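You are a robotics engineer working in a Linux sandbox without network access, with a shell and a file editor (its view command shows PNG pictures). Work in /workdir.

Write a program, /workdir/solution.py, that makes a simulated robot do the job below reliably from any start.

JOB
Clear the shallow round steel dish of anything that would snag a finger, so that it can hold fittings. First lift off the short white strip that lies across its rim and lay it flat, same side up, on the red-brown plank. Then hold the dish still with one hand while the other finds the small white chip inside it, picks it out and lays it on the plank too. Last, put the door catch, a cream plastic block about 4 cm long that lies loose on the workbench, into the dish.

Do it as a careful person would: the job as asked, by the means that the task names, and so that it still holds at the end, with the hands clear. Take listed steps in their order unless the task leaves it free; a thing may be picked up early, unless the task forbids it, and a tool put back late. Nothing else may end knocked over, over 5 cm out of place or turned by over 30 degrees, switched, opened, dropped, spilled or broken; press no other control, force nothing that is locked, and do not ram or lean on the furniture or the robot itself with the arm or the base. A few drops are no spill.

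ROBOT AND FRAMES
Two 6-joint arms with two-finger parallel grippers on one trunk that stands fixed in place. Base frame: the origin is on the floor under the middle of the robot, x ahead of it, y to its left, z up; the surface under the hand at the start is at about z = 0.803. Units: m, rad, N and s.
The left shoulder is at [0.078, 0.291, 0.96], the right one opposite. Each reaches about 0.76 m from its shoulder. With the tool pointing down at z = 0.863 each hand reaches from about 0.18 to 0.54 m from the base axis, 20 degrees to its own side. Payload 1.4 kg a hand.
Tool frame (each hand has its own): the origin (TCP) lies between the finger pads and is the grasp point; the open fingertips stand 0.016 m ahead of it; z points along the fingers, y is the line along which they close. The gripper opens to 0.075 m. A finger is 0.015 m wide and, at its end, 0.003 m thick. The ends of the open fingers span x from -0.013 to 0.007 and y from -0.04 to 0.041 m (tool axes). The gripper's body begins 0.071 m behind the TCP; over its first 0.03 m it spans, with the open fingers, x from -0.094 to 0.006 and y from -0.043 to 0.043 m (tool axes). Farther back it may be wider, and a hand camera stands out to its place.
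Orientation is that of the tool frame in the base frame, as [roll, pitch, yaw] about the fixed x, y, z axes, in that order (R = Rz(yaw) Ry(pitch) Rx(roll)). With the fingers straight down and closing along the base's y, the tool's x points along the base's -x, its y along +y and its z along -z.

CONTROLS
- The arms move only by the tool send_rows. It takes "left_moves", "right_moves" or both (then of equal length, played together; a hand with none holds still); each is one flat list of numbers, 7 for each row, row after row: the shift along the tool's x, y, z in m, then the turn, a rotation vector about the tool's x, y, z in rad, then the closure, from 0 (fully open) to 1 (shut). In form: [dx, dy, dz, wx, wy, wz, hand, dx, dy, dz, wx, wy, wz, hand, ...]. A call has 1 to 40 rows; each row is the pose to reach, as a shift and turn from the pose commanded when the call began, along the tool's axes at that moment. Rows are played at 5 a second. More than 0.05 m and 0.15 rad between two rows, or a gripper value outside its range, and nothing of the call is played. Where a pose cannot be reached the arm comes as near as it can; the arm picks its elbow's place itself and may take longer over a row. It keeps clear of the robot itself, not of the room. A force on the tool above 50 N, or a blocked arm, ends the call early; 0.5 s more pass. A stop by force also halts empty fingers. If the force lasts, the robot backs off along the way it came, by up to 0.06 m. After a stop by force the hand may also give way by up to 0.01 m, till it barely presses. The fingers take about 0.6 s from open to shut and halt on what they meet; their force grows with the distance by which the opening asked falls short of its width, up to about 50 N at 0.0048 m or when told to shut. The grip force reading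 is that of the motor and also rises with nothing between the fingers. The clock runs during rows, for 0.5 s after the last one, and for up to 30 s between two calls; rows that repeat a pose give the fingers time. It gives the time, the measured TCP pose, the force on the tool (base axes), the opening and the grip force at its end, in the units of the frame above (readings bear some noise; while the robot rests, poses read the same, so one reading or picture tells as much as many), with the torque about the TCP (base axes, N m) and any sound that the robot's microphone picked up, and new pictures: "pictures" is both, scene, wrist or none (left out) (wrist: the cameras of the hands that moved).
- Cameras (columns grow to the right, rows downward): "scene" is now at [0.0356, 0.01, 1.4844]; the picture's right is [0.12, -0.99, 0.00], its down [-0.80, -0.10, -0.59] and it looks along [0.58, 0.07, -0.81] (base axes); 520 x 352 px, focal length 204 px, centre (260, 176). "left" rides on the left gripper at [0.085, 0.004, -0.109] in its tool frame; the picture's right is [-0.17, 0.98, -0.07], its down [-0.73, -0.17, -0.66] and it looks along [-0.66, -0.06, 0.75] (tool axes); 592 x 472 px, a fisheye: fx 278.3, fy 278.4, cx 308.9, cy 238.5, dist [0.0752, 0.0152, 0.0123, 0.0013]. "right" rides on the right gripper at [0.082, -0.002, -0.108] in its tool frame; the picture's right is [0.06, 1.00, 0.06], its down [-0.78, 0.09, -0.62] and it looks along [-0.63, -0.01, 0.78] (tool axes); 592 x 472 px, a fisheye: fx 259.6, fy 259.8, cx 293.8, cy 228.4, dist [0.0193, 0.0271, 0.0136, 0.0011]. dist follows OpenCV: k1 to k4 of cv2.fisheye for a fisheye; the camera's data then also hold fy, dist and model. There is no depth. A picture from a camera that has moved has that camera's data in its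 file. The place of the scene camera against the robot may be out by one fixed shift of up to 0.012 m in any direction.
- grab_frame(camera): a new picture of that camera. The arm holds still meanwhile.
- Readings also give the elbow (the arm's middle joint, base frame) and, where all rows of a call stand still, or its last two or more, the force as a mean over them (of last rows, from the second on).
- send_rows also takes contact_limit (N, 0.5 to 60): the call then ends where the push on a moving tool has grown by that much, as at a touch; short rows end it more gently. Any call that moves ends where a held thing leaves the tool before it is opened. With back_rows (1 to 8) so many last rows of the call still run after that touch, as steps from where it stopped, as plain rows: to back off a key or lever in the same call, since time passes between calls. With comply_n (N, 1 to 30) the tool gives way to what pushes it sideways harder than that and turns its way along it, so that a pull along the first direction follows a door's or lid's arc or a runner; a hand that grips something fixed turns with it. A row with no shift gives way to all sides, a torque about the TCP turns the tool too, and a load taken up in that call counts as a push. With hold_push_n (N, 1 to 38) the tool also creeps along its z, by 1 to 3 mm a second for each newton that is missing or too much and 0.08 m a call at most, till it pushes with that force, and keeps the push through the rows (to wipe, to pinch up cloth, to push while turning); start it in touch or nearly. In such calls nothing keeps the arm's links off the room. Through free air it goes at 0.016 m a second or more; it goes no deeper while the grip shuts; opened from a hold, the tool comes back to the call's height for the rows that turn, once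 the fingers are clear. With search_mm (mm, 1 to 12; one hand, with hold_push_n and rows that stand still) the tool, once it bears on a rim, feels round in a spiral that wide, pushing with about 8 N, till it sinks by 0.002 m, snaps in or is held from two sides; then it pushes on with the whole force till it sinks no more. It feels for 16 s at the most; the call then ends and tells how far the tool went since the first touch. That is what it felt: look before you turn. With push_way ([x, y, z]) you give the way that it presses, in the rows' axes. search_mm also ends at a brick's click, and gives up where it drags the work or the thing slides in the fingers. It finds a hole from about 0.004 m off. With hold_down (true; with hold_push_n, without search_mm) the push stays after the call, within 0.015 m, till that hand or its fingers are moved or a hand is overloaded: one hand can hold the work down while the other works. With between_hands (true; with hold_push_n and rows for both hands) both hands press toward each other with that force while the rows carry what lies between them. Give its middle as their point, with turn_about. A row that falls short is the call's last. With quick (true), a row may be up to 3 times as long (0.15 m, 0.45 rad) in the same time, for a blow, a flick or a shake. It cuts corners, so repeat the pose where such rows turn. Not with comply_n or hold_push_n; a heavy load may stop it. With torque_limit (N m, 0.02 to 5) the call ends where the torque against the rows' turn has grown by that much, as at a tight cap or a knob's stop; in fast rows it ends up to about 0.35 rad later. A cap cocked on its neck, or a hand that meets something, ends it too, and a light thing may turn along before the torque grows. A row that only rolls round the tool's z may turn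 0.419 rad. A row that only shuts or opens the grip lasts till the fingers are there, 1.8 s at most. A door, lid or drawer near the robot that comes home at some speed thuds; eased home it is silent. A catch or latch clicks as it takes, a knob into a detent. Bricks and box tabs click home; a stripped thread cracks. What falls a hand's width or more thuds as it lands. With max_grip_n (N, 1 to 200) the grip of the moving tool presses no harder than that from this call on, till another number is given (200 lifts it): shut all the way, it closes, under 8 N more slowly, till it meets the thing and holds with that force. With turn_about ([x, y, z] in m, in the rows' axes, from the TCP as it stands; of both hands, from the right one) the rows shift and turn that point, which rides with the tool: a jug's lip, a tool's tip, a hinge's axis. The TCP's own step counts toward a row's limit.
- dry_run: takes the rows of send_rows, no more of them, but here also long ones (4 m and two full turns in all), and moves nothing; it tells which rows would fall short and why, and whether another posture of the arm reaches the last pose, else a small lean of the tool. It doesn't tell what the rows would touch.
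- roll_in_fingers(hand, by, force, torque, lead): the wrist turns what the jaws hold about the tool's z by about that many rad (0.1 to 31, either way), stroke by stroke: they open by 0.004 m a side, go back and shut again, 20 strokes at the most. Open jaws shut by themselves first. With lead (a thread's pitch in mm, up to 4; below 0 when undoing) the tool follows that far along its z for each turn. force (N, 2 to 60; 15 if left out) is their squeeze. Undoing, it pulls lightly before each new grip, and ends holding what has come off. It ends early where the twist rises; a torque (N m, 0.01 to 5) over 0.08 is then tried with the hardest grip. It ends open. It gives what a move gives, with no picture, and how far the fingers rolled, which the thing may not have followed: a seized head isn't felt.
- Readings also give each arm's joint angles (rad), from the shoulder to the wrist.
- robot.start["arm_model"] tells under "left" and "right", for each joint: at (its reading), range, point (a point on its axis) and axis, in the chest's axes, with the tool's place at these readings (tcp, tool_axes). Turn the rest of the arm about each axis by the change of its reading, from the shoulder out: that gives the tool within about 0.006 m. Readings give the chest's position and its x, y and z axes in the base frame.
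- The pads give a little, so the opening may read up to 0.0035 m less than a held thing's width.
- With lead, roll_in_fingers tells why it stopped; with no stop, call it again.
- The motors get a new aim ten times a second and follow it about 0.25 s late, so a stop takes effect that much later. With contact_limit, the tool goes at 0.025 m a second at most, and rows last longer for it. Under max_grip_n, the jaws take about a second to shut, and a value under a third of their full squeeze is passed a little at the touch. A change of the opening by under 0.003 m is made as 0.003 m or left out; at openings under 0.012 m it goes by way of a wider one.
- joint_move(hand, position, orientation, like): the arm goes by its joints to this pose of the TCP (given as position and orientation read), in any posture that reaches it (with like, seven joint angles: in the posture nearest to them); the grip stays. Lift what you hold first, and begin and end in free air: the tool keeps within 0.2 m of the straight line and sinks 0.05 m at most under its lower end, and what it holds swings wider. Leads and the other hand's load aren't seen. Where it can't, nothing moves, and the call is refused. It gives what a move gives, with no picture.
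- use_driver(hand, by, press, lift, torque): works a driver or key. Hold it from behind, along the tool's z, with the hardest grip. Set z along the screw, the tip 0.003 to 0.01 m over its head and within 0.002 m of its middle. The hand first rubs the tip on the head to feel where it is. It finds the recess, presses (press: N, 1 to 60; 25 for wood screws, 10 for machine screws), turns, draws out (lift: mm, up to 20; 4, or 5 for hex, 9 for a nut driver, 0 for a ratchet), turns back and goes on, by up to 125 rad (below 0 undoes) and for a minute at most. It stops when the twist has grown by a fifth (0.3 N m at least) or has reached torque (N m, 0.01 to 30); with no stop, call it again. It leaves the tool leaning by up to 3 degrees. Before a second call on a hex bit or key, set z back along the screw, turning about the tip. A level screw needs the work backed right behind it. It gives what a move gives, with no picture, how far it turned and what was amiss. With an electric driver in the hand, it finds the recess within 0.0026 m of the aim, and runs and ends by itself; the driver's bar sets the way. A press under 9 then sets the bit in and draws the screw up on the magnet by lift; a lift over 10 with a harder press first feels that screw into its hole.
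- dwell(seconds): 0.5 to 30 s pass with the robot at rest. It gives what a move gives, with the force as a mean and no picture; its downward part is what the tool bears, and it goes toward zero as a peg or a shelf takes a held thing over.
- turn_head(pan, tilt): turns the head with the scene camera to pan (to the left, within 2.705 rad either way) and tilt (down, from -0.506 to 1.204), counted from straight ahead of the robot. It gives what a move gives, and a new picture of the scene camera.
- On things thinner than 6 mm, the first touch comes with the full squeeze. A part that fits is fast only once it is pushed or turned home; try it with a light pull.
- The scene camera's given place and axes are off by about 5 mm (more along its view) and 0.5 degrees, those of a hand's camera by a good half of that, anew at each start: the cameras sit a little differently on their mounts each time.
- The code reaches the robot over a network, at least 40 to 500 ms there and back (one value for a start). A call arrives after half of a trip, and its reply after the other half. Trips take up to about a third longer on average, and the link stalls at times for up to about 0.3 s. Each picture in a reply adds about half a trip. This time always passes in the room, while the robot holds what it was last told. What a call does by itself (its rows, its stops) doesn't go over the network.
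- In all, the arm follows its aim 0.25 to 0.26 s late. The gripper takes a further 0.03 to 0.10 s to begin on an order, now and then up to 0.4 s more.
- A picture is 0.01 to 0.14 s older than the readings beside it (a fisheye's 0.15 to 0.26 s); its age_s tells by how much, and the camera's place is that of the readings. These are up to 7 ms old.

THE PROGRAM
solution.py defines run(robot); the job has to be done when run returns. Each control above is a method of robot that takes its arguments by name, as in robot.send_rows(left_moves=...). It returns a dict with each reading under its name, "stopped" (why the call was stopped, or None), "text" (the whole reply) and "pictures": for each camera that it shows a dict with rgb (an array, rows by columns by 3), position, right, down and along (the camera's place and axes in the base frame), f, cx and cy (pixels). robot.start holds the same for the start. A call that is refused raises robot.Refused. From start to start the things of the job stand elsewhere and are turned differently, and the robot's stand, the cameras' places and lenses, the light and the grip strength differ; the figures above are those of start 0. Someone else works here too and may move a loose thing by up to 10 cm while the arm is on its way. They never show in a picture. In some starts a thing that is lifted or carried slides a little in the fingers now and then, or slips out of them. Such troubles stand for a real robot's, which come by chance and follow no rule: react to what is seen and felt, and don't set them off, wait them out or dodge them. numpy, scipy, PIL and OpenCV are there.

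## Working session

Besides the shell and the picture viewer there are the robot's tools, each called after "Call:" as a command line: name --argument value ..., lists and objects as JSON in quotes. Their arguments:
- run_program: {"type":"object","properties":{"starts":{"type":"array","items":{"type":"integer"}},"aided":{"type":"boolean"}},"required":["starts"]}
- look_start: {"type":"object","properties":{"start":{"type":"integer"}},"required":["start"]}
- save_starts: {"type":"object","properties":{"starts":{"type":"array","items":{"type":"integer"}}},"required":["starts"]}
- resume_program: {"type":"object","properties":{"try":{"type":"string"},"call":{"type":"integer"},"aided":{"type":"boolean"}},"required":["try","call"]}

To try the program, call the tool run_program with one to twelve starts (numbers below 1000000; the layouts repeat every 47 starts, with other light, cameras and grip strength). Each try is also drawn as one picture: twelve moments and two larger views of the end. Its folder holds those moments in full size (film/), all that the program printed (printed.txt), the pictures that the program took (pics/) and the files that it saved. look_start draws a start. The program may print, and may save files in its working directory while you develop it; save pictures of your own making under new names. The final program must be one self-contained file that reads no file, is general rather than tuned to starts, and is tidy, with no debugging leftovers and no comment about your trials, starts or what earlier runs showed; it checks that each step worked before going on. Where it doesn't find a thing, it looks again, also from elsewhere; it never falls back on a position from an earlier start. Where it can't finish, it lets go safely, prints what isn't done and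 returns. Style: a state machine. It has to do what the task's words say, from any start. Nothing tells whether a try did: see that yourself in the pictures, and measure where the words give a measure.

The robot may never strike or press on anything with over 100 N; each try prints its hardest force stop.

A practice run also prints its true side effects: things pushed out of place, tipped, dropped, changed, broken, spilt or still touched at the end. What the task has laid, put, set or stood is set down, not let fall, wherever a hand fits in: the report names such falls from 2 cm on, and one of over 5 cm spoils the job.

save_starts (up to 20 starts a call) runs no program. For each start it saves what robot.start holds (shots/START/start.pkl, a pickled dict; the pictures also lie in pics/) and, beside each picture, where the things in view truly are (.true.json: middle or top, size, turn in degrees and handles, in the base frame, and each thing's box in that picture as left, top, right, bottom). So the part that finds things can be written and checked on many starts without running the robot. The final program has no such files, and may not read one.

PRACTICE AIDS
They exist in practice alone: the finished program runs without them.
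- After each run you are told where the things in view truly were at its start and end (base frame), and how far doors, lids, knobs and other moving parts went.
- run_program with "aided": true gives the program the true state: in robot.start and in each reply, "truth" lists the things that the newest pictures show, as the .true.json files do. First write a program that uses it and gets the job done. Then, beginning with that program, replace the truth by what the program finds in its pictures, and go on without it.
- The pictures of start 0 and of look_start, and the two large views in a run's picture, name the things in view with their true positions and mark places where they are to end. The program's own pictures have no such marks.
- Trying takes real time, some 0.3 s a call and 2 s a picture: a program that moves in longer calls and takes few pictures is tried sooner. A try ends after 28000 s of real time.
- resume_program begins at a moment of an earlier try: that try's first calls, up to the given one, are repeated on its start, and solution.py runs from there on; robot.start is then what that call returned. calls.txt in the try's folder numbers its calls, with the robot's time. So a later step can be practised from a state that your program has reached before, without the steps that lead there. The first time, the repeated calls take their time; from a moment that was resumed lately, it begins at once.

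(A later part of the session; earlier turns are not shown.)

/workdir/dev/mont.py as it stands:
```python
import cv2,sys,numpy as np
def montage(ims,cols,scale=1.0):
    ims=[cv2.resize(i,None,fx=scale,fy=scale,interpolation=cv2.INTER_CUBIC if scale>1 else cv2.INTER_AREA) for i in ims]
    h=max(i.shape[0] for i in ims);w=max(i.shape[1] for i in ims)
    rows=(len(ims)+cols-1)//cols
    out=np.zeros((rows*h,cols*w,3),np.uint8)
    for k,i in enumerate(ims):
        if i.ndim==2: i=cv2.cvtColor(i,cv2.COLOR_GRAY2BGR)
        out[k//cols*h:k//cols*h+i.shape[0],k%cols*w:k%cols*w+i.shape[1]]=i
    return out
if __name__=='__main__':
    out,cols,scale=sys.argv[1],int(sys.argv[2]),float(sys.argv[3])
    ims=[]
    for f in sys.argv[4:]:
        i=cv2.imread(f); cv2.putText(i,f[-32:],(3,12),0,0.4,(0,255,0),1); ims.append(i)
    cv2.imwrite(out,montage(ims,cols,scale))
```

```bash
cd /workdir && cat parts/40_motion.py parts/50_planning.py
```

```text
# ------------------------------------------------------------------ motion

TRAVEL_HEIGHT = 0.06
CARRY_HEIGHT = 0.052


class Trouble(Exception):
    """A step did not work out."""


class Arm:
    """Moves one arm to true poses, allowing for its calibration and the friction of its joints."""

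    # How far each joint trails its command (rad), and how much that grows with its load (rad / N m).
    FRICTION = np.array([3.2, 4.5, 5.7, 4.0, 4.6, 4.5]) / 1000
    FRICTION_BY_LOAD = np.array([0, 0.8, 0, 0, 0, 0]) / 1000
    END_MARGIN = np.array([0.06, 0.06, 0.22, 0.05, 0.06, 0.08])

    def __init__(self, rig, hand):
        self.rig, self.hand = rig, hand
        self.model = rig.calibration.arms[hand]
        self.low, self.high = self.model.low + self.END_MARGIN, self.model.high - self.END_MARGIN
        self.joints = self.command = self.model.read(rig.reply, hand)
        self.swing, self.play, self.closure = 0.0, np.zeros(6), 0.0

    def update(self, reply):
        joints = self.model.read(reply, self.hand)
        self.swing = np.clip(self.swing + (joints[0] - self.joints[0]) / 0.0013, -1, 1)
        if np.abs(joints - self.joints)[4:].max() > 0.1:
            self.play = np.zeros(6)
        self.joints = joints

    @property
    def opening(self):
        return self.rig.reply[self.hand + "_grip_width"]

    def load(self, joints):
        """What bends the joints: gravity, and for the first one the way that it last swung."""
        return np.append(self.swing, self.model.gravity_torque(joints)[1:])

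    def friction(self, joints):
        return self.FRICTION + self.FRICTION_BY_LOAD * np.abs(self.load(joints))

    def error(self, joints):
        return self.rig.calibration.joint_error(self.hand, self.load(joints)) + self.play

    def chain(self):
        return self.model.chain(self.joints + self.error(self.joints))

    def pose(self):
        return self.chain()[:2]

    def strain(self, positions, tools):
        """A cost for poses that grows as the elbow straightens, and is endless out of reach."""
        joints = self.model.inverse(positions, tools) - self.error(self.joints)
        within = np.all((joints > self.low) & (joints < self.high), -1)
        return np.where(within, (np.maximum(self.low[2] + 0.35 - joints[:, 2], 0) / 0.25) ** 2, np.inf)

    def way_to(self, position, tool, step):
        """Poses from here to there, round the arm's base and through the range of its wrist."""
        base = at_height(self.model.points[0], 0)

        def coordinates(point, axes):
            bearing = self.model.bearing_to(point)
            yaw, tilt, lean = tool_angles(axes)
            return np.array([bearing, flat_distance(point, base), point[2], wrap(yaw - bearing), tilt, lean])

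        start, end = coordinates(*self.pose()), coordinates(position, tool)
        change = end - start
        travel = np.linalg.norm([change[0] * max(start[1], end[1]), change[1], change[2]])
        turning = np.linalg.norm([change[0] + change[3], change[4], change[5]])
        rows = np.arange(1, int(max(travel / step, turning / min(0.11, 6 * step))) + 6)
        speed = np.minimum(np.minimum(rows / 4, (rows[::-1] / 6) ** 1.5), 1)
        share = np.cumsum(speed) / speed.sum()
        bearing, radius, z, yaw, tilt, lean = (start + np.outer(share, change)).T
        return base + heading(bearing) * radius[:, None] + np.outer(z, UP), tool_axes(bearing + yaw, tilt, lean)

    def move(self, position, tool, step=0.03, opening=None):
        """Go to a pose; each joint's command leads it by its friction."""
        joints, lead, commands = self.joints, self.command - self.joints, []
        positions, tools = self.way_to(position, tool, step)
        for wanted, true in zip(positions, self.model.inverse(positions, tools)):
            error = self.error(true)
            aim = np.clip(true - error, self.model.low + 0.02, self.model.high - 0.02)
            if self.model.pose(aim + error)[0][2] < min(wanted[2] - 0.008, self.rig.bench_z + 0.085):
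                raise Trouble(f"the {self.hand} arm has no level way to its next pose")
            friction = self.friction(aim)
            lead = np.clip(lead + 4 * (aim - joints), -friction, friction)
            commands.append(aim + lead)
            joints = aim
        if opening is not None:
            self.closure = self.closure_for(opening)
        self.send(commands + commands[-1:] * 3)

    def raised(self, position, tool, height):
        """The position at which the whole hand is at least so high above the bench."""
        return at_height(position, max(position[2], self.rig.bench_z + height + hand_drop(tool, self.opening)))

    def rise(self, height=TRAVEL_HEIGHT, step=0.015):
        position, tool = self.pose()
        above = self.raised(position, tool, height)
        if above[2] > position[2] + 0.004:
            self.move(above, tool, step)

    def travel(self, position, tool, opening=FULL_OPENING):
        """Go over the things to a pose, or to above it if it lies among them."""
        self.rise()
        if self.is_parked():
            self.move(*self.gate())
        self.move(self.raised(position, tool, TRAVEL_HEIGHT), tool, opening=opening)

    def is_parked(self):
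        return SIDE[self.hand] * self.model.bearing_to(self.pose()[0]) > 60 * DEG

    def park(self):
        """Swing out to the side, high over the bench and out of the scene camera's way."""
        if not self.is_parked():
            self.travel(*self.gate())
            self.move(np.array([0.17, 0.5 * SIDE[self.hand], 1.0]), tool_axes(55 * DEG * SIDE[self.hand], 10 * DEG))

    def gate(self):
        """The pose, high and straight ahead of the shoulder, between the parking place and the work."""
        return np.array([0.33, 0.29 * SIDE[self.hand], 0.99]), tool_axes(0.0, 15 * DEG)

    def nudge(self, shift, turning=(0, 0, 0)):
        """Shift and turn the command a little, slowly."""
        position, tool = self.model.pose(self.command)
        command = self.model.inverse((position + shift)[None], (turn(turning) @ tool)[None])[0]
        self.send([*np.linspace(self.command, command, int(length_of(shift) / 0.003) + 2)[1:], *[command] * 3])

    def settle(self, position, tool, tolerance=0.0013):
        """Creep to a pose close by, through free air."""
        for _ in range(8):
            here, axes = self.pose()
            gap, turning = position - here, turn_vector(tool @ axes.T)
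            if length_of(gap[:2]) < tolerance and abs(gap[2]) < 2 * tolerance and length_of(turning) < 10 * tolerance:
                return
            self.nudge(0.9 * gap, 0.9 * turning)
        if length_of(position - self.pose()[0]) > 0.008:
            raise Trouble(f"the {self.hand} hand does not get to its pose")

    def touch_down(self, position, tool):
        """Sink onto what lies at a pose, until the command is well beyond what friction holds back."""
        for _ in range(10):
            here, axes, points, joint_axes = self.chain()
            held_back = np.abs(np.cross(joint_axes, here - points)[:, 2]) @ self.friction(self.joints)
            lag = self.model.pose(self.joints)[0][2] - self.model.pose(self.command)[0][2]
            if lag > held_back + 0.004:
                return
            gap = position - here
            in_air = gap[2] < -0.003
            self.nudge(at_height(0.7 * in_air * gap, min(gap[2], -0.005)), 0.5 * turn_vector(tool @ axes.T))
        raise Trouble(f"the {self.hand} hand finds nothing under it")

    @staticmethod
    def closure_for(opening):
        return 0.0 if opening >= FULL_OPENING else 1 - opening / 0.076

    def grip(self, opening, force=None):
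        """Open or shut the fingers in place.  Returns the opening that they came to."""
        self.closure = self.closure_for(opening)
        self.send([self.command] * (7 if force else 3), **({"max_grip_n": force} if force else {}))
        return self.opening

    def ease_shut(self, opening):
        """Close step by step, so that a thin thing is met without a jolt."""
        for wider in (0.012, 0.007, 0.0035, 0.0):
            self.grip(opening + wider)

    def send(self, commands, **options):
        fine, last = [], self.command
        for command in np.clip(commands, self.model.low + 0.005, self.model.high - 0.005):
            (here, axes), (there, tool) = self.model.pose(last), self.model.pose(command)
            parts = max(np.linalg.norm(there - here) / 0.04, np.linalg.norm(turn_vector(tool @ axes.T)) / 0.12)
            fine.extend(np.linspace(last, command, int(parts) + 2)[1:])
            last = command
        for first in range(0, len(fine), 40):
            here, axes = self.model.pose(self.command)
            rows = [np.r_[(there - here) @ axes, turn_vector(axes.T @ tool), self.closure]
                    for there, tool in map(self.model.pose, fine[first:first + 40])]
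            self.command = fine[first + len(rows) - 1]
            reply = self.rig.call("send_rows", **{self.hand + "_moves": np.ravel(rows).tolist()}, **options)
            if reply["stopped"] or "short by" in reply["text"]:
                self.command = self.joints
                raise Trouble(reply["stopped"] or f"the {self.hand} arm fell short of a pose")


class Rig:
    """The robot with its calibration, its arms and its cameras."""

    def __init__(self, robot):
        self.robot, self.reply = robot, robot.start
        self.calibration = Calibration(robot.start)
        self.arms = {hand: Arm(self, hand) for hand in HANDS}

    @property
    def bench_z(self):
        return self.calibration.bench_z

    def other(self, arm):
        return self.arms["left" if arm.hand == "right" else "right"]

    def call(self, control, **arguments):
        self.reply = getattr(self.robot, control)(**arguments)
        for arm in self.arms.values():
            arm.update(self.reply)
        return self.reply

    def picture(self, name, calibrate=True):
        view = View(name, self.robot.grab_frame(camera=name)["pictures"][name])
        if name in self.arms:
            arm = self.arms[name]
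            view.joints, view.load, view.opening = arm.joints, arm.load(arm.joints), arm.opening
        self.calibration.place(view)
        for arm in self.arms.values():
            tcp, tool, joints, _ = arm.chain()
            if arm.hand == name:
                tcp, tool = view.tool_pose
            else:
                cube = np.stack(combinations(*[(-0.04, 0.04)] * 3), -1)
                for start, end in zip(joints[:3], joints[1:4]):
                    view.hide(np.vstack([start + cube, end + cube]), 2)
            rough = arm.hand == name and name not in self.calibration.fingertips
            for part in hand_parts(arm.opening):
                view.hide(part @ tool.T + tcp, 14 if rough else 4)
        if calibrate:
            self.calibration.add(view)
            if name in self.arms:
                self.arms[name].play = view.play
        return view


# ---------------------------------------------------------------- planning

PLATFORM = Block("platform", (0.6, 0.86, 0.07), (0, 0, 0), 0, 0).at((-0.15, 0))

Grasp = namedtuple("Grasp", "arm position tool opening width on_ground thing")


class Planner:
    """Chooses poses that an arm reaches with its hand clear of the things and of the other hand."""

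    def __init__(self, rig, things):
        self.rig, self.things = rig, things

    def room(self, arm, positions, tools, opening, ignore=None):
        """The hand's least distance to anything, in each pose; the fingers may touch bench and plank."""
        local, on_finger = hand_points(opening)
        points = positions[:, None] + local @ tools.transpose(0, 2, 1) - self.rig.bench_z * UP
        room = np.where(on_finger, np.inf, points[..., 2])
        origin, axes = self.rig.other(arm).pose()
        if np.linalg.norm(positions - origin, axis=1).min() < 0.35:
            local_there = (points + self.rig.bench_z * UP - origin) @ axes
            for low, high in HAND_BOXES:
                room = np.minimum(room, length_of(local_there - np.clip(local_there, low, high)) - 0.015)
        for thing in [PLATFORM, *self.things.values()]:
            near = (points[..., 2] < thing.top + 0.02) & (thing.name != ignore)
            if thing.name == PLANK.name:
                near &= ~on_finger | (points[..., 2] < thing.top - 0.003)
            room[near] = np.minimum(room[near], thing.distance(points[near]))
        return np.min(room - 0.03 * length_of(local - TIP_CORNERS[0]), axis=1)

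    def ranked(self, arm, positions, tools, cost, opening, ignore=None):
        """Yields the indices of the poses that will do, the cheap and roomy ones first."""
        cost = cost + arm.strain(positions, tools)
        opening, order = np.broadcast_to(opening, cost.shape), np.flatnonzero(np.isfinite(cost))
        order = order[np.argsort(cost[order])]
        for first in range(0, len(order), 500):
            batch = order[first:first + 500]
            room = self.room(arm, positions[batch], tools[batch], opening[batch], ignore)
            total = cost[batch] + (np.maximum(0.006 - room, 0) / 0.003) ** 2
            yield from (batch[k] for k in np.argsort(total) if room[k] > 0)

    def view(self, arm, thing, earlier=()):
        """A pose from which the hand's camera looks down on a thing, from another side than before."""
        target = at_height(thing.xy, self.rig.bench_z + thing.top)
        yaw, tilt, lean, aside, distance = combinations(
            degrees(-100, 100, 20), degrees(0, 50, 10), degrees(-45, 45, 15),
            degrees(5, 20, 15), (0.18, 0.21, 0.24, 0.28))
        tools = tool_axes(arm.model.bearing_to(target) + yaw, tilt, lean)
        rays = tools[..., 2] * np.cos(aside)[:, None] - tools[..., 0] * np.sin(aside)[:, None]
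        positions = target - rays * distance[:, None] - tools @ self.rig.calibration.mount(arm.hand)[0]
        turning = length_of(arm.model.inverse(positions, tools) - arm.joints)
        cost = (8 * (1 + rays[:, 2]) + 0.5 * turning ** 2 - aside
                + ((distance - 0.19 - 0.25 * thing.size[0]) / 0.06) ** 2)
        for view in earlier:
            cost += 3 * np.maximum(1 - np.linalg.norm(rays - unit(target - view.position), axis=1) / 0.35, 0)
        cost[positions[:, 2] - hand_drop(tools, FULL_OPENING) < self.rig.bench_z + TRAVEL_HEIGHT] = np.inf
        for k in self.ranked(arm, positions, tools, cost, FULL_OPENING):
            return positions[k], tools[k]
        return None

    def grasp(self, arm, thing):
        """The best grasp with which the thing can also be set down where it belongs."""
        tried = set()
        for grasp in self.grasps(arm, thing):
            attitude = (grasp.width, *np.round(tool_angles(grasp.tool)[1:], 2))
            if attitude not in tried and self.setting_down(grasp):
                return grasp
            tried.add(attitude)
        return None

    def grasps(self, arm, thing):
        """Yields grasps across a block."""
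        length = thing.size[0]
        if thing.is_long:
            choices = (0, 2), degrees(-24, 24, 6), np.linspace(-1, 1, 13) * (length / 2 - 0.012), [0.02]
        else:
            choices = range(4), [0.0], np.linspace(-0.3, 0.3, 5) * thing.size[1], (0.006, 0.009, 0.012, 0.016)
        side, lean, along, gap, skew, tilt = combinations(*choices, degrees(-20, 20, 5), degrees(0, 51, 3))
        width = np.where(side % 2, length, thing.size[1])
        opening = width + gap + 0.012 * np.abs(skew)
        yaw = thing.yaw + side * np.pi / 2
        tools = tool_axes(yaw + skew, tilt, lean)
        spots = at_height(thing.xy, 0) + heading(yaw) * along[:, None]
        top = thing.top + thing.slope * thing.local(spots)[:, 0]
        if thing.is_long:
            ground, depth = self.things.ground(spots), 0.012
        else:
            ground, depth = np.full(len(spots), thing.foot), 0.017
        level = np.maximum(top - depth, ground)
        pads = np.column_stack(np.broadcast_arrays(0.002, 0, 0.017 - (top - level) / 2))
        positions = spots - np.einsum("nij,nj->ni", tools, pads)
        positions[:, 2] = self.rig.bench_z + level + tip_drop(tools)
        cost = ((skew / (9 * DEG)) ** 2 + ((tilt - 15 * DEG) / (20 * DEG)) ** 2 + (lean / (8 * DEG)) ** 2
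                + (along / (0.25 * length)) ** 2 + (np.maximum(0.016 - gap, 0) / 0.005) ** 2
                + (width - thing.size[1]) / 0.01)
        cost[(level == ground) & (np.abs(lean) > 0.01)] = np.inf
        for k in self.ranked(arm, positions, tools, cost, opening, thing.name):
            middle = spots[k] - heading(yaw[k] + skew[k]) * along[k]
            yield Grasp(arm, positions[k], tools[k], opening[k], width[k], level[k] == ground[k],
                        thing.at(middle, thing.yaw + skew[k], slope=thing.slope))

    def carrying(self, grasp, middles, yaws, height):
        """Poses that bring the grasped thing level to places, it and the hand down to that height."""
        thing = grasp.thing
        turns = (Rotation.from_rotvec(np.multiply.outer(yaws, UP)).as_matrix()
                 @ turn([0, np.arctan(thing.slope), 0]) @ turn([0, 0, -thing.yaw]))
        offsets = turns @ (grasp.position - at_height(thing.xy, self.rig.bench_z + thing.foot))
        tools = turns @ grasp.tool
        offsets[..., 2] = np.maximum(offsets[..., 2], hand_drop(tools, grasp.width))
        return at_height(middles, self.rig.bench_z + height) + offsets, tools

    def spots_on_plank(self, thing):
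        """Middles, yaws and costs of the places on the plank, and their height."""
        plank = self.things[PLANK.name]
        yaws = np.append(degrees(-15, 15, 5), degrees(165, 195, 5)) if thing.is_long else degrees(0, 345, 15)
        along, across, yaw = combinations(np.linspace(-0.16, 0.16, 33), np.linspace(-0.025, 0.025, 5), yaws)
        middles = at_height(plank.xy, 0) + np.outer(along, heading(plank.yaw))
        middles += np.outer(across, heading(plank.yaw + np.pi / 2))
        ends = [middles + sign * heading(plank.yaw + yaw) * thing.size[0] / 2 for sign in (-1, 1)]
        margin = plank.margin(np.array(ends)).min(0) - thing.size[1] / 2
        for other in self.things.values():
            if other.name not in (thing.name, plank.name):
                axis = at_height(np.linspace(*ends, 9), plank.top)
                margin = np.minimum(margin, other.distance(axis).min(0) - thing.size[1] / 2)
        cost = (np.maximum(0.035 - margin, 0) / 0.01) ** 2 + (along / (0.05 if thing.is_long else 0.15)) ** 2
        return middles, plank.yaw + yaw, np.where(margin > 0.008, cost, np.inf), plank.top

    def spots_in_dish(self, thing):
        """Middles, yaws and costs of the places on the dish's floor, and their height."""
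        dish = self.things[DISH.name]
        off, way, yaw = combinations((0, 0.005, 0.01, 0.015), degrees(0, 315, 45), degrees(0, 350, 10))
        middles = at_height(dish.xy, 0) + heading(way) * off[:, None]
        return middles, yaw, (off / 0.007) ** 2, dish.FLOOR

    def setting_down(self, grasp):
        """The grasped thing as it will lie when it is set down where it belongs."""
        arm, thing = grasp.arm, grasp.thing
        inside = self.things[DISH.name] if thing.name == CATCH.name else None
        middles, yaws, cost, foot = self.spots_in_dish(thing) if inside else self.spots_on_plank(thing)
        positions, tools = self.carrying(grasp, middles, yaws, foot)
        ahead = np.arctan2(-tools[:, 1, 0], -tools[:, 0, 0])
        cost = (cost + 0.3 * wrap(ahead - arm.model.bearing_to(positions.T)) ** 2
                + 0.3 * wrap(yaws - thing.yaw) ** 2 + 4 * length_of(middles[:, :2] - thing.xy))
        for k in self.ranked(arm, positions, tools, cost, grasp.width + 0.012, thing.name):
            return thing.at(middles[k], yaws[k], foot, inside)
        return None

    def hold(self, arm):
        """A pose with the fingers astride the dish's wall, on the side away from the other hand."""
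        dish = self.things[DISH.name]
        way, side, tilt = combinations(degrees(77, 181, 26), (-1, 1), degrees(-15, 30, 5))
        outward = heading(way * SIDE[arm.hand])
        tools = tool_axes(way * SIDE[arm.hand] + side * np.pi / 2, tilt, side * dish.SLANT)
        rims = at_height(dish.xy, self.rig.bench_z + dish.top) + outward * (dish.radius - 0.001)
        positions = rims - tools @ [-0.002, 0, 0.003]
        cost = ((way - 100 * DEG) / (25 * DEG)) ** 2 + (tilt / (15 * DEG)) ** 2
        for k in self.ranked(arm, positions, tools, cost, 0.03, dish.name):
            return positions[k], tools[k]
        return None
```

```bash
cd /workdir && cat parts/60_finding.py parts/70_job.py
```

```text
# ----------------------------------------------------------------- finding

BENCH_LOW, BENCH_HIGH = np.array([0.22, -0.52]), np.array([0.76, 0.42])
# Calibration poses of the left hand, mirrored for the right: x, y, height, then yaw, tilt, lean in degrees.
CALIBRATION_POSES = [(0.42, 0.28, 0.18, 0, 8, 0), (0.44, 0.22, 0.12, 35, 5, -12),
                     (0.45, 0.12, 0.13, -90, 0, 0), (0.50, 0.08, 0.15, -100, 10, 30),
                     (0.52, 0.00, 0.15, -35, 38, 0), (0.46, 0.05, 0.17, -30, 15, 0)]
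GOOD_MERIT, FAIR_MERIT = 0.55, 0.28


class Finder:
    """Keeps track of where the things lie."""

    def __init__(self, rig, planner):
        self.rig, self.planner, self.things = rig, planner, planner.things
        self.recent, self.confirmed = [], set()

    def calibrate(self, arm):
        side = SIDE[arm.hand]
        for x, y, height, yaw, tilt, lean in CALIBRATION_POSES:
            arm.travel(np.array([x, side * y, self.rig.bench_z + height]),
                       tool_axes(side * yaw * DEG, tilt * DEG, side * lean * DEG))
            self.rig.picture(arm.hand)
        self.rig.calibration.see_fingers(arm.hand)

    def without_others(self, view, thing):
        """The view with the other white things blanked out."""
        view = copy.copy(view)
        view.free = view.free.copy()
        for name in self.confirmed - {thing.name, DISH.name, PLANK.name}:
            view.hide(self.things[name].body() + self.rig.bench_z * UP, 1)
        return view

    def spot(self, thing, view, low, high, count, least_merit):
        """The places between two corners where the view shows the thing, best first."""
        views, rated = [self.without_others(view, thing)], []
        for merit, found in candidates(thing, views, self.rig.bench_z, low, high, count):
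            for _ in range(2):
                rested = self.things.rested(found)
                if abs(rested.foot - found.foot) > 0.001 or abs(rested.slope - found.slope) > 0.01:
                    ray = at_height(found.xy, self.rig.bench_z + found.top) - view.position
                    rested.xy = found.xy + ray[:2] / ray[2] * (rested.foot - found.foot)
                    merit, found = rate(rested, views, self.rig.bench_z)
            rated.append((merit, found))
        return [found for merit, found in sorted(rated, key=lambda entry: -entry[0]) if merit > least_merit]

    def look_at(self, arm, thing, earlier=()):
        pose = self.planner.view(arm, thing, earlier)
        if pose is None:
            return None
        arm.travel(*pose)
        self.recent.append(self.rig.picture(arm.hand))
        return self.recent[-1]

    def shows_well(self, view, thing):
        middle = at_height(thing.xy, self.rig.bench_z + thing.top)
        ray = middle - view.position
        return length_of(ray) < 0.3 and unit(ray)[2] < -0.8 and view.sees(middle)

    def examine(self, arm, thing):
        """The thing as measured from two sides with the hand's camera; None if it is not there."""
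        ready = [view for view in self.recent[-2:] if view.name == arm.hand and self.shows_well(view, thing)]
        views = []
        for reach in (0.035, 0.01):
            view = ready.pop() if ready else self.look_at(arm, thing, views)
            found = view and self.spot(thing, view, thing.xy - reach, thing.xy + reach, 2, GOOD_MERIT)
            if not found:
                del self.recent[:-1]
                return None
            views, thing = views + [view], found[0]
        return fit(thing, [self.without_others(view, thing) for view in views], self.rig.bench_z)

    def guesses(self, arm, kind):
        """Yields places to examine: where the thing was, what shows around there, then all the bench."""
        last = self.things.get(kind.name)
        if last:
            yield self.things.rested(last)
            for view in self.recent[-1:]:
                yield from self.spot(kind, view, last.xy - 0.14, last.xy + 0.14, 3, FAIR_MERIT)
        arm.park()
        yield from self.from_above(kind)
        for y, x in itertools.product(SIDE[arm.hand] * np.array([0.3, 0.15, 0.0, -0.1]), (0.4, 0.55)):
            middle = np.array([x, y])
            view = self.look_at(arm, PLANK.at(middle))
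            if view:
                yield from self.spot(kind, view, middle - 0.14, middle + 0.14, 3, GOOD_MERIT)

    def from_above(self, kind, view=None):
        """The places where the scene camera seems to show a thing."""
        view = view or self.rig.picture("scene", calibrate=False)
        return self.spot(kind, view, BENCH_LOW, BENCH_HIGH, 5, FAIR_MERIT)

    def find(self, arm, kind):
        for guess in self.guesses(arm, kind):
            found = self.examine(arm, guess)
            if found:
                self.things[kind.name] = self.things.rested(found)
                self.confirmed.add(kind.name)
                return self.things[kind.name]
        raise Trouble(f"the {kind.name} was not found")

    def shift_of(self, kind, view):
        """How far from its known place the view shows a thing; None if it shows that place without it."""
        thing, views = self.things[kind.name], [self.without_others(view, kind)]
        if agreement(thing, views, self.rig.bench_z)[1] < 0.3:
            return np.zeros(3)
        seen = fit(thing, views, self.rig.bench_z)
        if agreement(seen, views, self.rig.bench_z)[0] < FAIR_MERIT or flat_distance(seen.xy, thing.xy) > 0.01:
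            return None
        return at_height(seen.xy - thing.xy, 0)


# --------------------------------------------------------------------- job

Step = namedtuple("Step", "kind hand support wording")
STEPS = (Step(STRIP, "right", PLANK, "lay the strip on the plank"),
         Step(CHIP, "right", PLANK, "lay the chip on the plank while the dish is held"),
         Step(CATCH, "left", DISH, "put the door catch into the dish"))
GRIP_FORCE = 25
WALL_OPENING = 0.03
MOST_VISITS = 10


class Job:
    """The state machine.  Each state is a method that returns the next one or raises Trouble."""

    def __init__(self, robot):
        self.rig, self.things = Rig(robot), Bench()
        self.planner = Planner(self.rig, self.things)
        self.finder = Finder(self.rig, self.planner)
        self.steadying = self.rig.arms["left"]
        self.scene = self.step = self.grasp = self.goal = None
        self.holding_dish, self.to_do = False, list(STEPS)

    @property
    def arm(self):
        return self.rig.arms[self.step.hand]

    def run(self):
        state, visits = self.calibrate, Counter()
        while state:
            visits[state, self.step] += 1
            if visits[state, self.step] > MOST_VISITS:
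                state = self.give_up
            try:
                state = state()
            except (Trouble, self.rig.robot.Refused) as trouble:
                print(f"{state.__name__}: {trouble}")
                state = self.recover

    # The states

    def calibrate(self):
        for arm in self.rig.arms.values():
            arm.rise(0.15)
            arm.park()
        self.rig.call("turn_head", pan=0.0, tilt=1.0)
        scene = self.rig.picture("scene")
        for arm in self.rig.arms.values():
            self.rig.other(arm).park()
            self.finder.calibrate(arm)
        self.scene = scene
        return self.survey

    def survey(self):
        for kind in (PLANK, DISH):
            for guess in self.finder.from_above(kind, self.scene):
                self.things.setdefault(kind.name, guess)
            self.finder.find(self.rig.arms["right"], kind)
        dish = self.things[DISH.name]
        self.things[STRIP.name], self.things[CHIP.name] = STRIP.at(dish.xy), CHIP.at(dish.xy)
        return self.choose_step

    def choose_step(self):
        self.step = self.to_do[0] if self.to_do else None
        needs_hold = self.step is not None and self.step.kind is CHIP
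        if needs_hold != self.holding_dish:
            return self.hold_dish if needs_hold else self.free_dish
        return self.locate if self.step else self.review

    def hold_dish(self):
        arm = self.steadying
        self.arm.travel(*self.arm.gate())
        self.finder.find(arm, DISH)
        pose = self.planner.hold(arm)
        if pose is None:
            raise Trouble("the dish's rim is out of reach")
        position, tool = pose
        approach = 0.022 * tool[:, 2]
        arm.travel(position - approach, tool, WALL_OPENING)
        position = position + self.last_look(arm, DISH)
        arm.move(position - approach, tool, 0.015)
        arm.settle(position - approach, tool, 0.002)
        self.holding_dish = True
        arm.settle(position, tool)
        arm.ease_shut(0.0015)
        if not self.dish_is_pinched():
            raise Trouble("the dish's wall is not in the fingers")
        return self.locate

    def free_dish(self):
        self.holding_dish = False
        self.steadying.grip(WALL_OPENING)
        position, tool = self.steadying.pose()
        self.steadying.move(position - 0.025 * tool[:, 2], tool, 0.01)
        self.steadying.rise()
        self.finder.recent.clear()
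        return self.choose_step

    def locate(self):
        """Find the step's thing.  The step is done when it is seen lying where it belongs."""
        if not self.holding_dish:
            self.rig.other(self.arm).park()
        last = self.things.get(self.step.kind.name)
        over_plank = last is not None and self.things[PLANK.name].margin(last.xy) > 0
        self.finder.find(self.arm, PLANK if over_plank else DISH)
        if self.lies_in_place(self.finder.find(self.arm, self.step.kind)):
            self.to_do.remove(self.step)
            return self.choose_step
        return self.take

    def take(self):
        arm, thing = self.arm, self.things[self.step.kind.name]
        grasp = self.planner.grasp(arm, thing)
        if grasp is None:
            raise Trouble(f"there is no way to grasp the {thing.name}")
        arm.travel(grasp.position, grasp.tool, grasp.opening)
        position, tool = grasp.position + self.last_look(arm, thing), grasp.tool
        if self.holding_dish and not self.dish_is_pinched():
            raise Trouble("the dish is no longer held")
        above = arm.raised(position, tool, thing.top + 0.01)
        arm.move(above, tool, 0.015)
        arm.settle(above, tool)
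        (arm.touch_down if grasp.on_ground else arm.settle)(position, tool)
        arm.grip(0.0, GRIP_FORCE)
        self.grasp = grasp._replace(position=at_height(grasp.position, arm.pose()[0][2]))
        self.check_grip()
        return self.carry

    def carry(self):
        """Lift the thing and bring it over its place; look whether that place is still there."""
        arm, grasp = self.arm, self.grasp
        carried = self.carried_thing()
        lifted = self.planner.carrying(grasp, carried.xy, carried.yaw, CARRY_HEIGHT)
        arm.move(*lifted, 0.01)
        arm.settle(*lifted, 0.003)
        self.check_grip()
        self.goal = self.planner.setting_down(grasp)
        if self.goal is None:
            raise Trouble(f"there is no place for the {carried.name} within reach")
        arm.move(*self.planner.carrying(grasp, self.goal.xy, self.goal.yaw, CARRY_HEIGHT), 0.02)
        self.check_grip()
        if self.finder.shift_of(self.step.support, self.rig.picture(arm.hand)) is not None:
            return self.set_down
        for moved in self.finder.from_above(self.step.support)[:1]:
            self.things[moved.name] = moved
        return self.carry

    def set_down(self):
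        arm, goal = self.arm, self.goal
        position, tool = self.planner.carrying(self.grasp, goal.xy, goal.yaw, goal.foot)
        arm.move(position + 0.01 * UP, tool, 0.01)
        arm.touch_down(position, tool)
        self.grasp, self.things[goal.name] = None, goal
        arm.grip(arm.opening + 0.012)
        arm.rise(step=0.01)
        return self.locate

    def review(self):
        """With the hands out of the way, see that all still lies where it was put."""
        for arm in self.rig.arms.values():
            arm.park()
        view = self.rig.picture("scene", calibrate=False)
        self.to_do = [step for step in STEPS
                      if any(self.finder.shift_of(kind, view) is None for kind in (step.kind, step.support))]
        if self.to_do:
            self.finder.recent.clear()
            return self.choose_step
        print("Done: the strip and the chip lie on the plank, the door catch in the dish.")
        return None

    def recover(self):
        """After a trouble: go on with what is still in the fingers, else draw the hands up and look anew."""
        self.finder.recent.clear()
        if self.grasp and self.has_grip():
            return self.carry
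        if self.grasp:
            self.things[self.grasp.thing.name] = self.carried_thing()
            self.finder.confirmed.discard(self.grasp.thing.name)
            opening, self.grasp = self.grasp.opening, None
            if self.arm.opening > 0.002:
                self.arm.grip(max(opening, self.arm.opening + 0.006))
        for arm in self.rig.arms.values():
            if arm is not self.steadying or not self.holding_dish:
                arm.rise()
        if self.holding_dish and not self.dish_is_pinched():
            return self.free_dish
        if self.scene is None:
            return self.calibrate
        return self.choose_step if CHIP.name in self.things else self.survey

    def give_up(self):
        """Put down what is held, clear the hands and say what is left."""
        actions = [self.put_down_here] * bool(self.grasp) + [self.free_dish] * self.holding_dish
        for action in actions + [arm.park for arm in self.rig.arms.values()]:
            try:
                action()
            except (Trouble, self.rig.robot.Refused) as trouble:
                print(f"give_up: {trouble}")
        print("Not done:", "; ".join(step.wording for step in self.to_do) or "the last look at the work")

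    # What the states are made of

    def last_look(self, arm, kind):
        """Look from just above a thing.  Returns how far off it lies along the fingers' closing line."""
        self.finder.recent.clear()
        shift = self.finder.shift_of(kind, self.rig.picture(arm.hand))
        if shift is None:
            raise Trouble(f"the {kind.name} is no longer where it was")
        closing = arm.pose()[1][:, 1]
        return closing * (shift @ closing)

    def dish_is_pinched(self):
        return self.steadying.opening > 0.0018 and self.rig.reply[self.steadying.hand + "_grasp_force"] > 2

    def has_grip(self):
        return -0.006 < self.arm.opening - self.grasp.width < 0.008 and self.arm.closure == 1

    def check_grip(self):
        if not self.has_grip():
            raise Trouble(f"the {self.grasp.thing.name} is not in the fingers")

    def carried_thing(self):
        """The grasped thing, as far as the hand has taken it."""
        thing, (position, tool) = self.grasp.thing, self.arm.pose()
        turned = tool @ self.grasp.tool.T
        middle = position + turned @ (at_height(thing.xy, self.rig.bench_z + thing.foot) - self.grasp.position)
        return thing.at(middle, angle_about(UP, heading(0.0), turned @ heading(thing.yaw)))

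    def put_down_here(self):
        self.goal = self.things.rested(self.carried_thing())
        self.set_down()

    def lies_in_place(self, thing):
        if thing.name == CHIP.name and self.things[STRIP.name].margin(thing.outline()[0]).max() > -0.002:
            return False
        return self.things[self.step.support.name].margin(thing.body()).min() > 0.004


def run(robot):
    Job(robot).run()
```

```bash
cd /workdir && cat dev/hooks.py dev/lib.py
```

```text
# ======== development hooks (never part of the final file)
import pickle, time, traceback
np.set_printoptions(precision=1, suppress=True, linewidth=200)
DEV = dict(log=[], views=[], calls=[], truth={}, n=0, events=[], rig=None)
def say(*a): DEV['log'].append(' '.join(str(x) for x in a))
def tdesc(t): return '%s xy %s yaw %.1f size %s foot %.1f slope %.2f' % (t.name, t.xy * 1000, t.yaw / DEG, t.size * 1000, t.foot * 1000, t.slope)
def terr(t):
    T = DEV['truth'].get(t.name.split()[-1])
    return '' if T is None else ' ERR %s yaw %.1f' % ((t.xy - T['centre'][:2]) * 1000, wrap(t.yaw / DEG - T['yaw'], 90))
class Rec:
    def __init__(s, robot): s.r, s.start, s.Refused = robot, robot.start, robot.Refused; s.note(robot.start)
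    def note(s, r):
        T = r.get('truth') or []
        for t in (T['things'] if isinstance(T, dict) else T):
            k = t['name'].split()[-1]
            if t['name'] not in ('short trim strip', 'hardwood plank', 'steel parts dish', 'plastic chip', 'door catch'): continue
            old = DEV['truth'].get(k)
            if old is None or any(old[f] != t[f] for f in ('centre', 'yaw', 'tilt')): say('      TRUTH', k, t['centre'], t['yaw'], 'tilt', t['tilt'], t['foot_top_z'], t['size'] if old is None else '')
            DEV['truth'][k] = t
    def __getattr__(s, n):
        f = getattr(s.r, n)
        def g(**k):
            DEV['n'] += 1
            r = f(**k); s.note(r)
            DEV['calls'].append((n, k, {a: b for a, b in r.items() if a != 'pictures'}))
            nt = [l for l in r['text'].split('\n') if l and not l.startswith(('left_', 'right_', 'chest', 'head', 'time')) and 'joints allow' not in l]
            if nt and n != 'grab_frame': say('   #%d NOTE' % DEV['n'], r.get('stopped'), nt)
            return r
        return g
def wrap_method(cls, name, after):
    f = getattr(cls, name)
    def g(self, *a, **k):
        out = f(self, *a, **k); after(self, out, *a, **k); return out
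    g.__name__ = name
    setattr(cls, name, g)
def _moved(tag):
    def after(arm, out, position, tool, *a, **k):
        p, R = arm.pose(); r = arm.rig.reply
        say('   #%d %s %s to %s h %.1f ang %s err %s %s F %s w %.1f t %.0f' % (DEV['n'], tag, arm.hand[0], position[:2] * 1000, (position[2] - tip_drop(tool) - arm.rig.bench_z) * 1000, tool_angles(tool) / DEG, (p - position) * 1000, turn_vector(R @ tool.T) / DEG, r[arm.hand + '_ft_force'], arm.opening * 1000, r['time_s']))
    return after
wrap_method(Arm, 'move', _moved('move')); wrap_method(Arm, 'settle', _moved('settle')); wrap_method(Arm, 'touch_down', _moved('touch'))
wrap_method(Arm, 'grip', lambda arm, out, *a, **k: say('   #%d grip' % DEV['n'], arm.hand[0], np.round(a, 4).tolist(), 'w %.1f' % (arm.opening * 1000), 'gf', arm.rig.reply[arm.hand + '_grasp_force'], 'F', arm.rig.reply[arm.hand + '_ft_force'], 'at', arm.pose()[0] * 1000))
_send = Arm.send
def send(arm, commands, **k):
    before = (arm.joints, arm.command)
    try: _send(arm, commands, **k)
    finally: DEV['events'].append(('send', DEV['n'], arm.hand, *before, np.array(commands), arm.joints, arm.model.gravity_torque(arm.joints)))
Arm.send = send
def _pic(rig, v, name, *a, **k):
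    c = rig.calibration; DEV['rig'] = rig; v.number = DEV['n']; v.truth = dict(DEV['truth']); DEV['views'].append(v)
    ties = sum(len(r[0]) for p, r in c.matches.items() if c.views[p[0]] is v)
    say('   #%d pic' % DEV['n'], name, 'ties', ties, 'bench %.1f' % (c.bench_z * 1000), '' if name == 'scene' else 'play %s' % np.round(np.ones(6) * v.play / DEG, 2).tolist())
wrap_method(Rig, 'picture', _pic)
_candidates = candidates
def candidates(thing, views, *a, **k):
    out = _candidates(thing, views, *a, **k)
    say('      cand', [v.number for v in views], thing.name, ' | '.join('%.2f %s %.0f f%.0f' % (m, np.round(t.xy * 1000), t.yaw / DEG, t.foot * 1000) for m, t in out))
    return out
def _found(f, t, arm, kind, *a, **k):
    say('   FOUND', tdesc(t), terr(t)); DEV['events'].append(('found', DEV['n'], dict(vars(t), inside=None)))
wrap_method(Finder, 'find', _found)
def _still(f, out, kind, view):
    t = f.things[kind.name]; s = fit(t, [view], f.rig.bench_z)
    say('      still', kind.name, out is not None, 'before %.2f %.2f after %.2f %.2f' % (*agreement(t, [view], f.rig.bench_z), *agreement(s, [view], f.rig.bench_z)), 'shift', (s.xy - t.xy) * 1000)
wrap_method(Finder, 'shift_of', _still)
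def _state(name):
    f = getattr(Job, name)
    def g(self):
        say('== %s %s call %d cpu %.0f' % (name, self.step and self.step.kind.name, DEV['n'], time.process_time()))
        try: return f(self)
        except Exception as e: say('!! TROUBLE', name, repr(e)); raise
    g.__name__ = name
    setattr(Job, name, g)
for _n in 'calibrate survey hold_dish free_dish locate take carry set_down review recover give_up'.split():
    if hasattr(Job, _n): _state(_n)
_run = run
def run(robot):
    try: _run(Rec(robot))
    except Exception: say(traceback.format_exc()); print(traceback.format_exc()[-600:])
    finally:
        open('dev.txt', 'w').write('\n'.join(DEV['log']) + '\n')
        keep = lambda v: {k: (np.packbits(x) if k == 'free' else x) for k, x in vars(v).items() if k not in ('rgb', 'logs')}
        c = DEV['rig'] and DEV['rig'].calibration
        pickle.dump(dict(views=[keep(v) for v in DEV['views']], calls=DEV['calls'], events=DEV['events'], values=c and c.values), open('dev.pkl', 'wb'))
import os;os.environ['OMP_NUM_THREADS']=os.environ['OPENBLAS_NUM_THREADS']='1'
import glob,pickle,sys,time,json
sys.path.insert(0,'/workdir/dev')
for _f in sorted(glob.glob('/workdir/parts/*.py')): exec(compile(open(_f).read(),_f,'exec'))
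from mont import montage
np.set_printoptions(precision=2,suppress=True,linewidth=180)
def mkview(cal,name,pic,r):
    v=View(name,pic)
    if name!='scene':
        K=cal.arms[name];v.joints=K.read(r,name);v.torque=K.gravity_torque(v.joints);v.opening=r[name+'_grip_width']
    cal.place(v)
    for h in HANDS:
        K=cal.arms[h];q=K.read(r,h);p,R=K.pose(q+cal.joint_error(h,K.gravity_torque(q)))
        for part in hand_parts(r[h+'_grip_width']): v.hide(part@R.T+p,8 if h==name else 3)
    return v
def truth_of(s):
    T={}
    for c in ['scene','left','right']:
        for t in json.load(open(f'/workdir/shots/{s}/pics/000_{c}.true.json'))['things']: T[t['name'].split()[-1]]=t
    return T
def things_from_truth(T):
    z=T['dish']['foot_top_z'][0];out={}
    for key,proto in (('dish',DISH),('plank',PLANK),('strip',STRIP),('chip',CHIP),('catch',CATCH)):
        if key not in T: continue
        t=T[key];size=np.array(t['size']);yaw=t['yaw']*DEG
        if size[1]>size[0]*1.2: size=size[[1,0,2]];yaw+=np.pi/2
        if key=='dish': size[:2]=size[1]
        th=proto.at(t['centre'],yaw,t['foot_top_z'][0]-z);th.size=size;out[proto.name]=th
    if 'chip' in out and out['dish'].margin(out['chip'].xy)>0: out['chip'].inside=out['dish']
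    return z,out
def load_run(name):
    D=pickle.load(open(f'/workdir/runs/{name}/dev.pkl','rb'));V={}
    files=sorted(glob.glob(f'/workdir/runs/{name}/pics/*.png'),key=lambda f:int(os.path.basename(f).split('_')[0]))[-len(D['views']):]
    for d,f in zip(D['views'],files):
        assert d['name'] in f
        v=View.__new__(View);vars(v).update(d)
        v.rgb=cv2.imread(f)[...,::-1].copy()
        v.logs=np.log(cv2.GaussianBlur(v.rgb.astype(np.float32),(0,0),0.6)+10)
        v.free=np.unpackbits(d['free'])[:v.rgb.shape[0]*v.rgb.shape[1]].reshape(v.rgb.shape[:2]);V[v.number]=v
    D['V']=V;D['z']=D['values'][0];F=[]
    for e in D['events']:
        if e[0]=='found':
            t=copy.copy({k.name:k for k in (DISH,PLANK,STRIP,CHIP,CATCH)}[e[2]['name']]);t.xy,t.yaw,t.size,t.foot=[e[2][k] for k in ('xy','yaw','size','foot')];F.append((e[1],t))
    D['F']=F
    return D
def crop(v,t,z,size=300,draw=True,span=None):
    mid=at_height(t.xy,z+t.top);c=v.project(mid);h=(span or max(t.size[0]*.9,.03))/v.pixel_size(mid);k=size/2/h
    M=np.array([[k,0,size/2-k*c[0]],[0,k,size/2-k*c[1]]]);im=cv2.warpAffine(v.rgb,M,(size,size),flags=cv2.INTER_CUBIC)[...,::-1].copy()
    if draw:
        for p in v.project(t.outline(v.position-z*UP)[0]+z*UP): cv2.circle(im,np.round((p-c)*k+size/2).astype(int).tolist(),1,(0,255,0),-1)
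    cv2.putText(im,str(v.number),(3,14),0,.5,(0,255,255),1)
    return im
def sheet(ims,cols,out):
    ims=ims+[np.zeros_like(ims[0])]*(-len(ims)%cols)
    cv2.imwrite(out,np.vstack([np.hstack(ims[i:i+cols]) for i in range(0,len(ims),cols)]))
```

Call:
run_program --starts '[1,7,13,14]' --aided true

```text
start 1: the program ran to its end; ended at 333 s after 150 calls; force stops 0; side effects: none; picture: runs/009_start1/film.png
truly, at the start (base frame, m): short trim strip middle [0.489, -0.009, 0.837], turned 94.0 degrees; hardwood plank middle [0.574, -0.303, 0.808], turned -13.0 degrees; steel parts dish middle [0.489, -0.009, 0.817], turned 94.0 degrees; plastic chip middle [0.491, -0.032, 0.805], turned 94.0 degrees; door catch middle [0.354, 0.211, 0.809], turned -95.0 degrees
truly, at the end (base frame, m): short trim strip middle [0.573, -0.3, 0.819], turned -13.0 degrees; hardwood plank middle [0.573, -0.301, 0.808], turned -13.0 degrees; steel parts dish middle [0.496, -0.007, 0.817], turned 97.0 degrees; plastic chip middle [0.437, -0.269, 0.818], turned 46.0 degrees; door catch middle [0.497, -0.007, 0.813], turned -120.0 degrees; screw tub middle [0.479, -0.635, 0.842], turned 93.0 degrees
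Done: the strip and the chip lie on the plank, the door catch in the dish.

start 7: the program ran to its end; ended at 476 s after 221 calls; force stops 0; side effects: none; picture: runs/009_start7/film.png
truly, at the start (base frame, m): short trim strip middle [0.619, 0.057, 0.833], turned 93.0 degrees; hardwood plank middle [0.533, -0.237, 0.804], turned -142.0 degrees; steel parts dish middle [0.619, 0.057, 0.813], turned 93.0 degrees; plastic chip middle [0.62, 0.034, 0.801], turned 93.0 degrees; door catch middle [0.476, 0.211, 0.807], turned 113.0 degrees
truly, at the end (base frame, m): short trim strip middle [0.511, -0.262, 0.815], turned 38.0 degrees; hardwood plank middle [0.534, -0.236, 0.804], turned -142.0 degrees; steel parts dish middle [0.613, 0.063, 0.813], turned 90.0 degrees; plastic chip middle [0.603, 0.036, 0.801], turned 78.0 degrees; door catch middle [0.476, 0.211, 0.807], turned 113.0 degrees
take: the chip is not in the fingers
locate: the chip was not found
take: there is no way to grasp the chip
take: there is no way to grasp the chip
take: there is no way to grasp the chip
take: there is no way to grasp the chip
take: there is no way to grasp the chip
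take: there is no way to grasp the chip
take: there is no way to grasp the chip
take: there is no way to grasp the chip
Not done: lay the chip on the plank while the dish is held; put the door catch into the dish

start 13: the program ran to its end; ended at 494 s after 204 calls; force stops 0; side effects: none; picture: runs/009_start13/film.png
truly, at the start (base frame, m): short trim strip middle [0.563, 0.081, 0.849], turned 96.0 degrees; hardwood plank middle [0.57, -0.211, 0.818], turned -62.0 degrees; steel parts dish middle [0.563, 0.081, 0.827], turned 96.0 degrees; plastic chip middle [0.566, 0.057, 0.815], turned 96.0 degrees; door catch middle [0.474, 0.283, 0.821], turned 132.0 degrees; screw tub middle [0.602, -0.513, 0.852], turned 76.0 degrees; refill bottle middle [0.742, 0.49, 0.883], turned -138.0 degrees; bottle cap middle [0.742, 0.49, 0.952], turned -138.0 degrees
truly, at the end (base frame, m): short trim strip middle [0.561, -0.195, 0.829], turned -52.0 degrees; hardwood plank middle [0.572, -0.211, 0.818], turned -62.0 degrees; steel parts dish middle [0.565, 0.082, 0.827], turned 96.0 degrees; plastic chip middle [0.629, -0.314, 0.828], turned 88.0 degrees; door catch middle [0.561, 0.089, 0.825], turned 72.0 degrees; screw tub middle [0.602, -0.513, 0.852], turned 76.0 degrees
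Done: the strip and the chip lie on the plank, the door catch in the dish.

start 14: the program ran to its end; ended at 438 s after 170 calls; force stops 0; side effects: none; picture: runs/009_start14/film.png
truly, at the start (base frame, m): short trim strip middle [0.627, 0.058, 0.84], turned 95.0 degrees; hardwood plank middle [0.562, -0.204, 0.811], turned 34.0 degrees; steel parts dish middle [0.627, 0.058, 0.82], turned 95.0 degrees; plastic chip middle [0.629, 0.035, 0.807], turned 95.0 degrees; door catch middle [0.496, 0.171, 0.813], turned -65.0 degrees
truly, at the end (base frame, m): short trim strip middle [0.554, -0.213, 0.822], turned 36.0 degrees; hardwood plank middle [0.565, -0.202, 0.811], turned 33.0 degrees; steel parts dish middle [0.629, 0.061, 0.82], turned 94.0 degrees; plastic chip middle [0.673, -0.133, 0.821], turned 110.0 degrees; door catch middle [0.622, 0.063, 0.817], turned -110.0 degrees
take: the chip is no longer where it was
carry: the right hand does not get to its pose
Done: the strip and the chip lie on the plank, the door catch in the dish.
```

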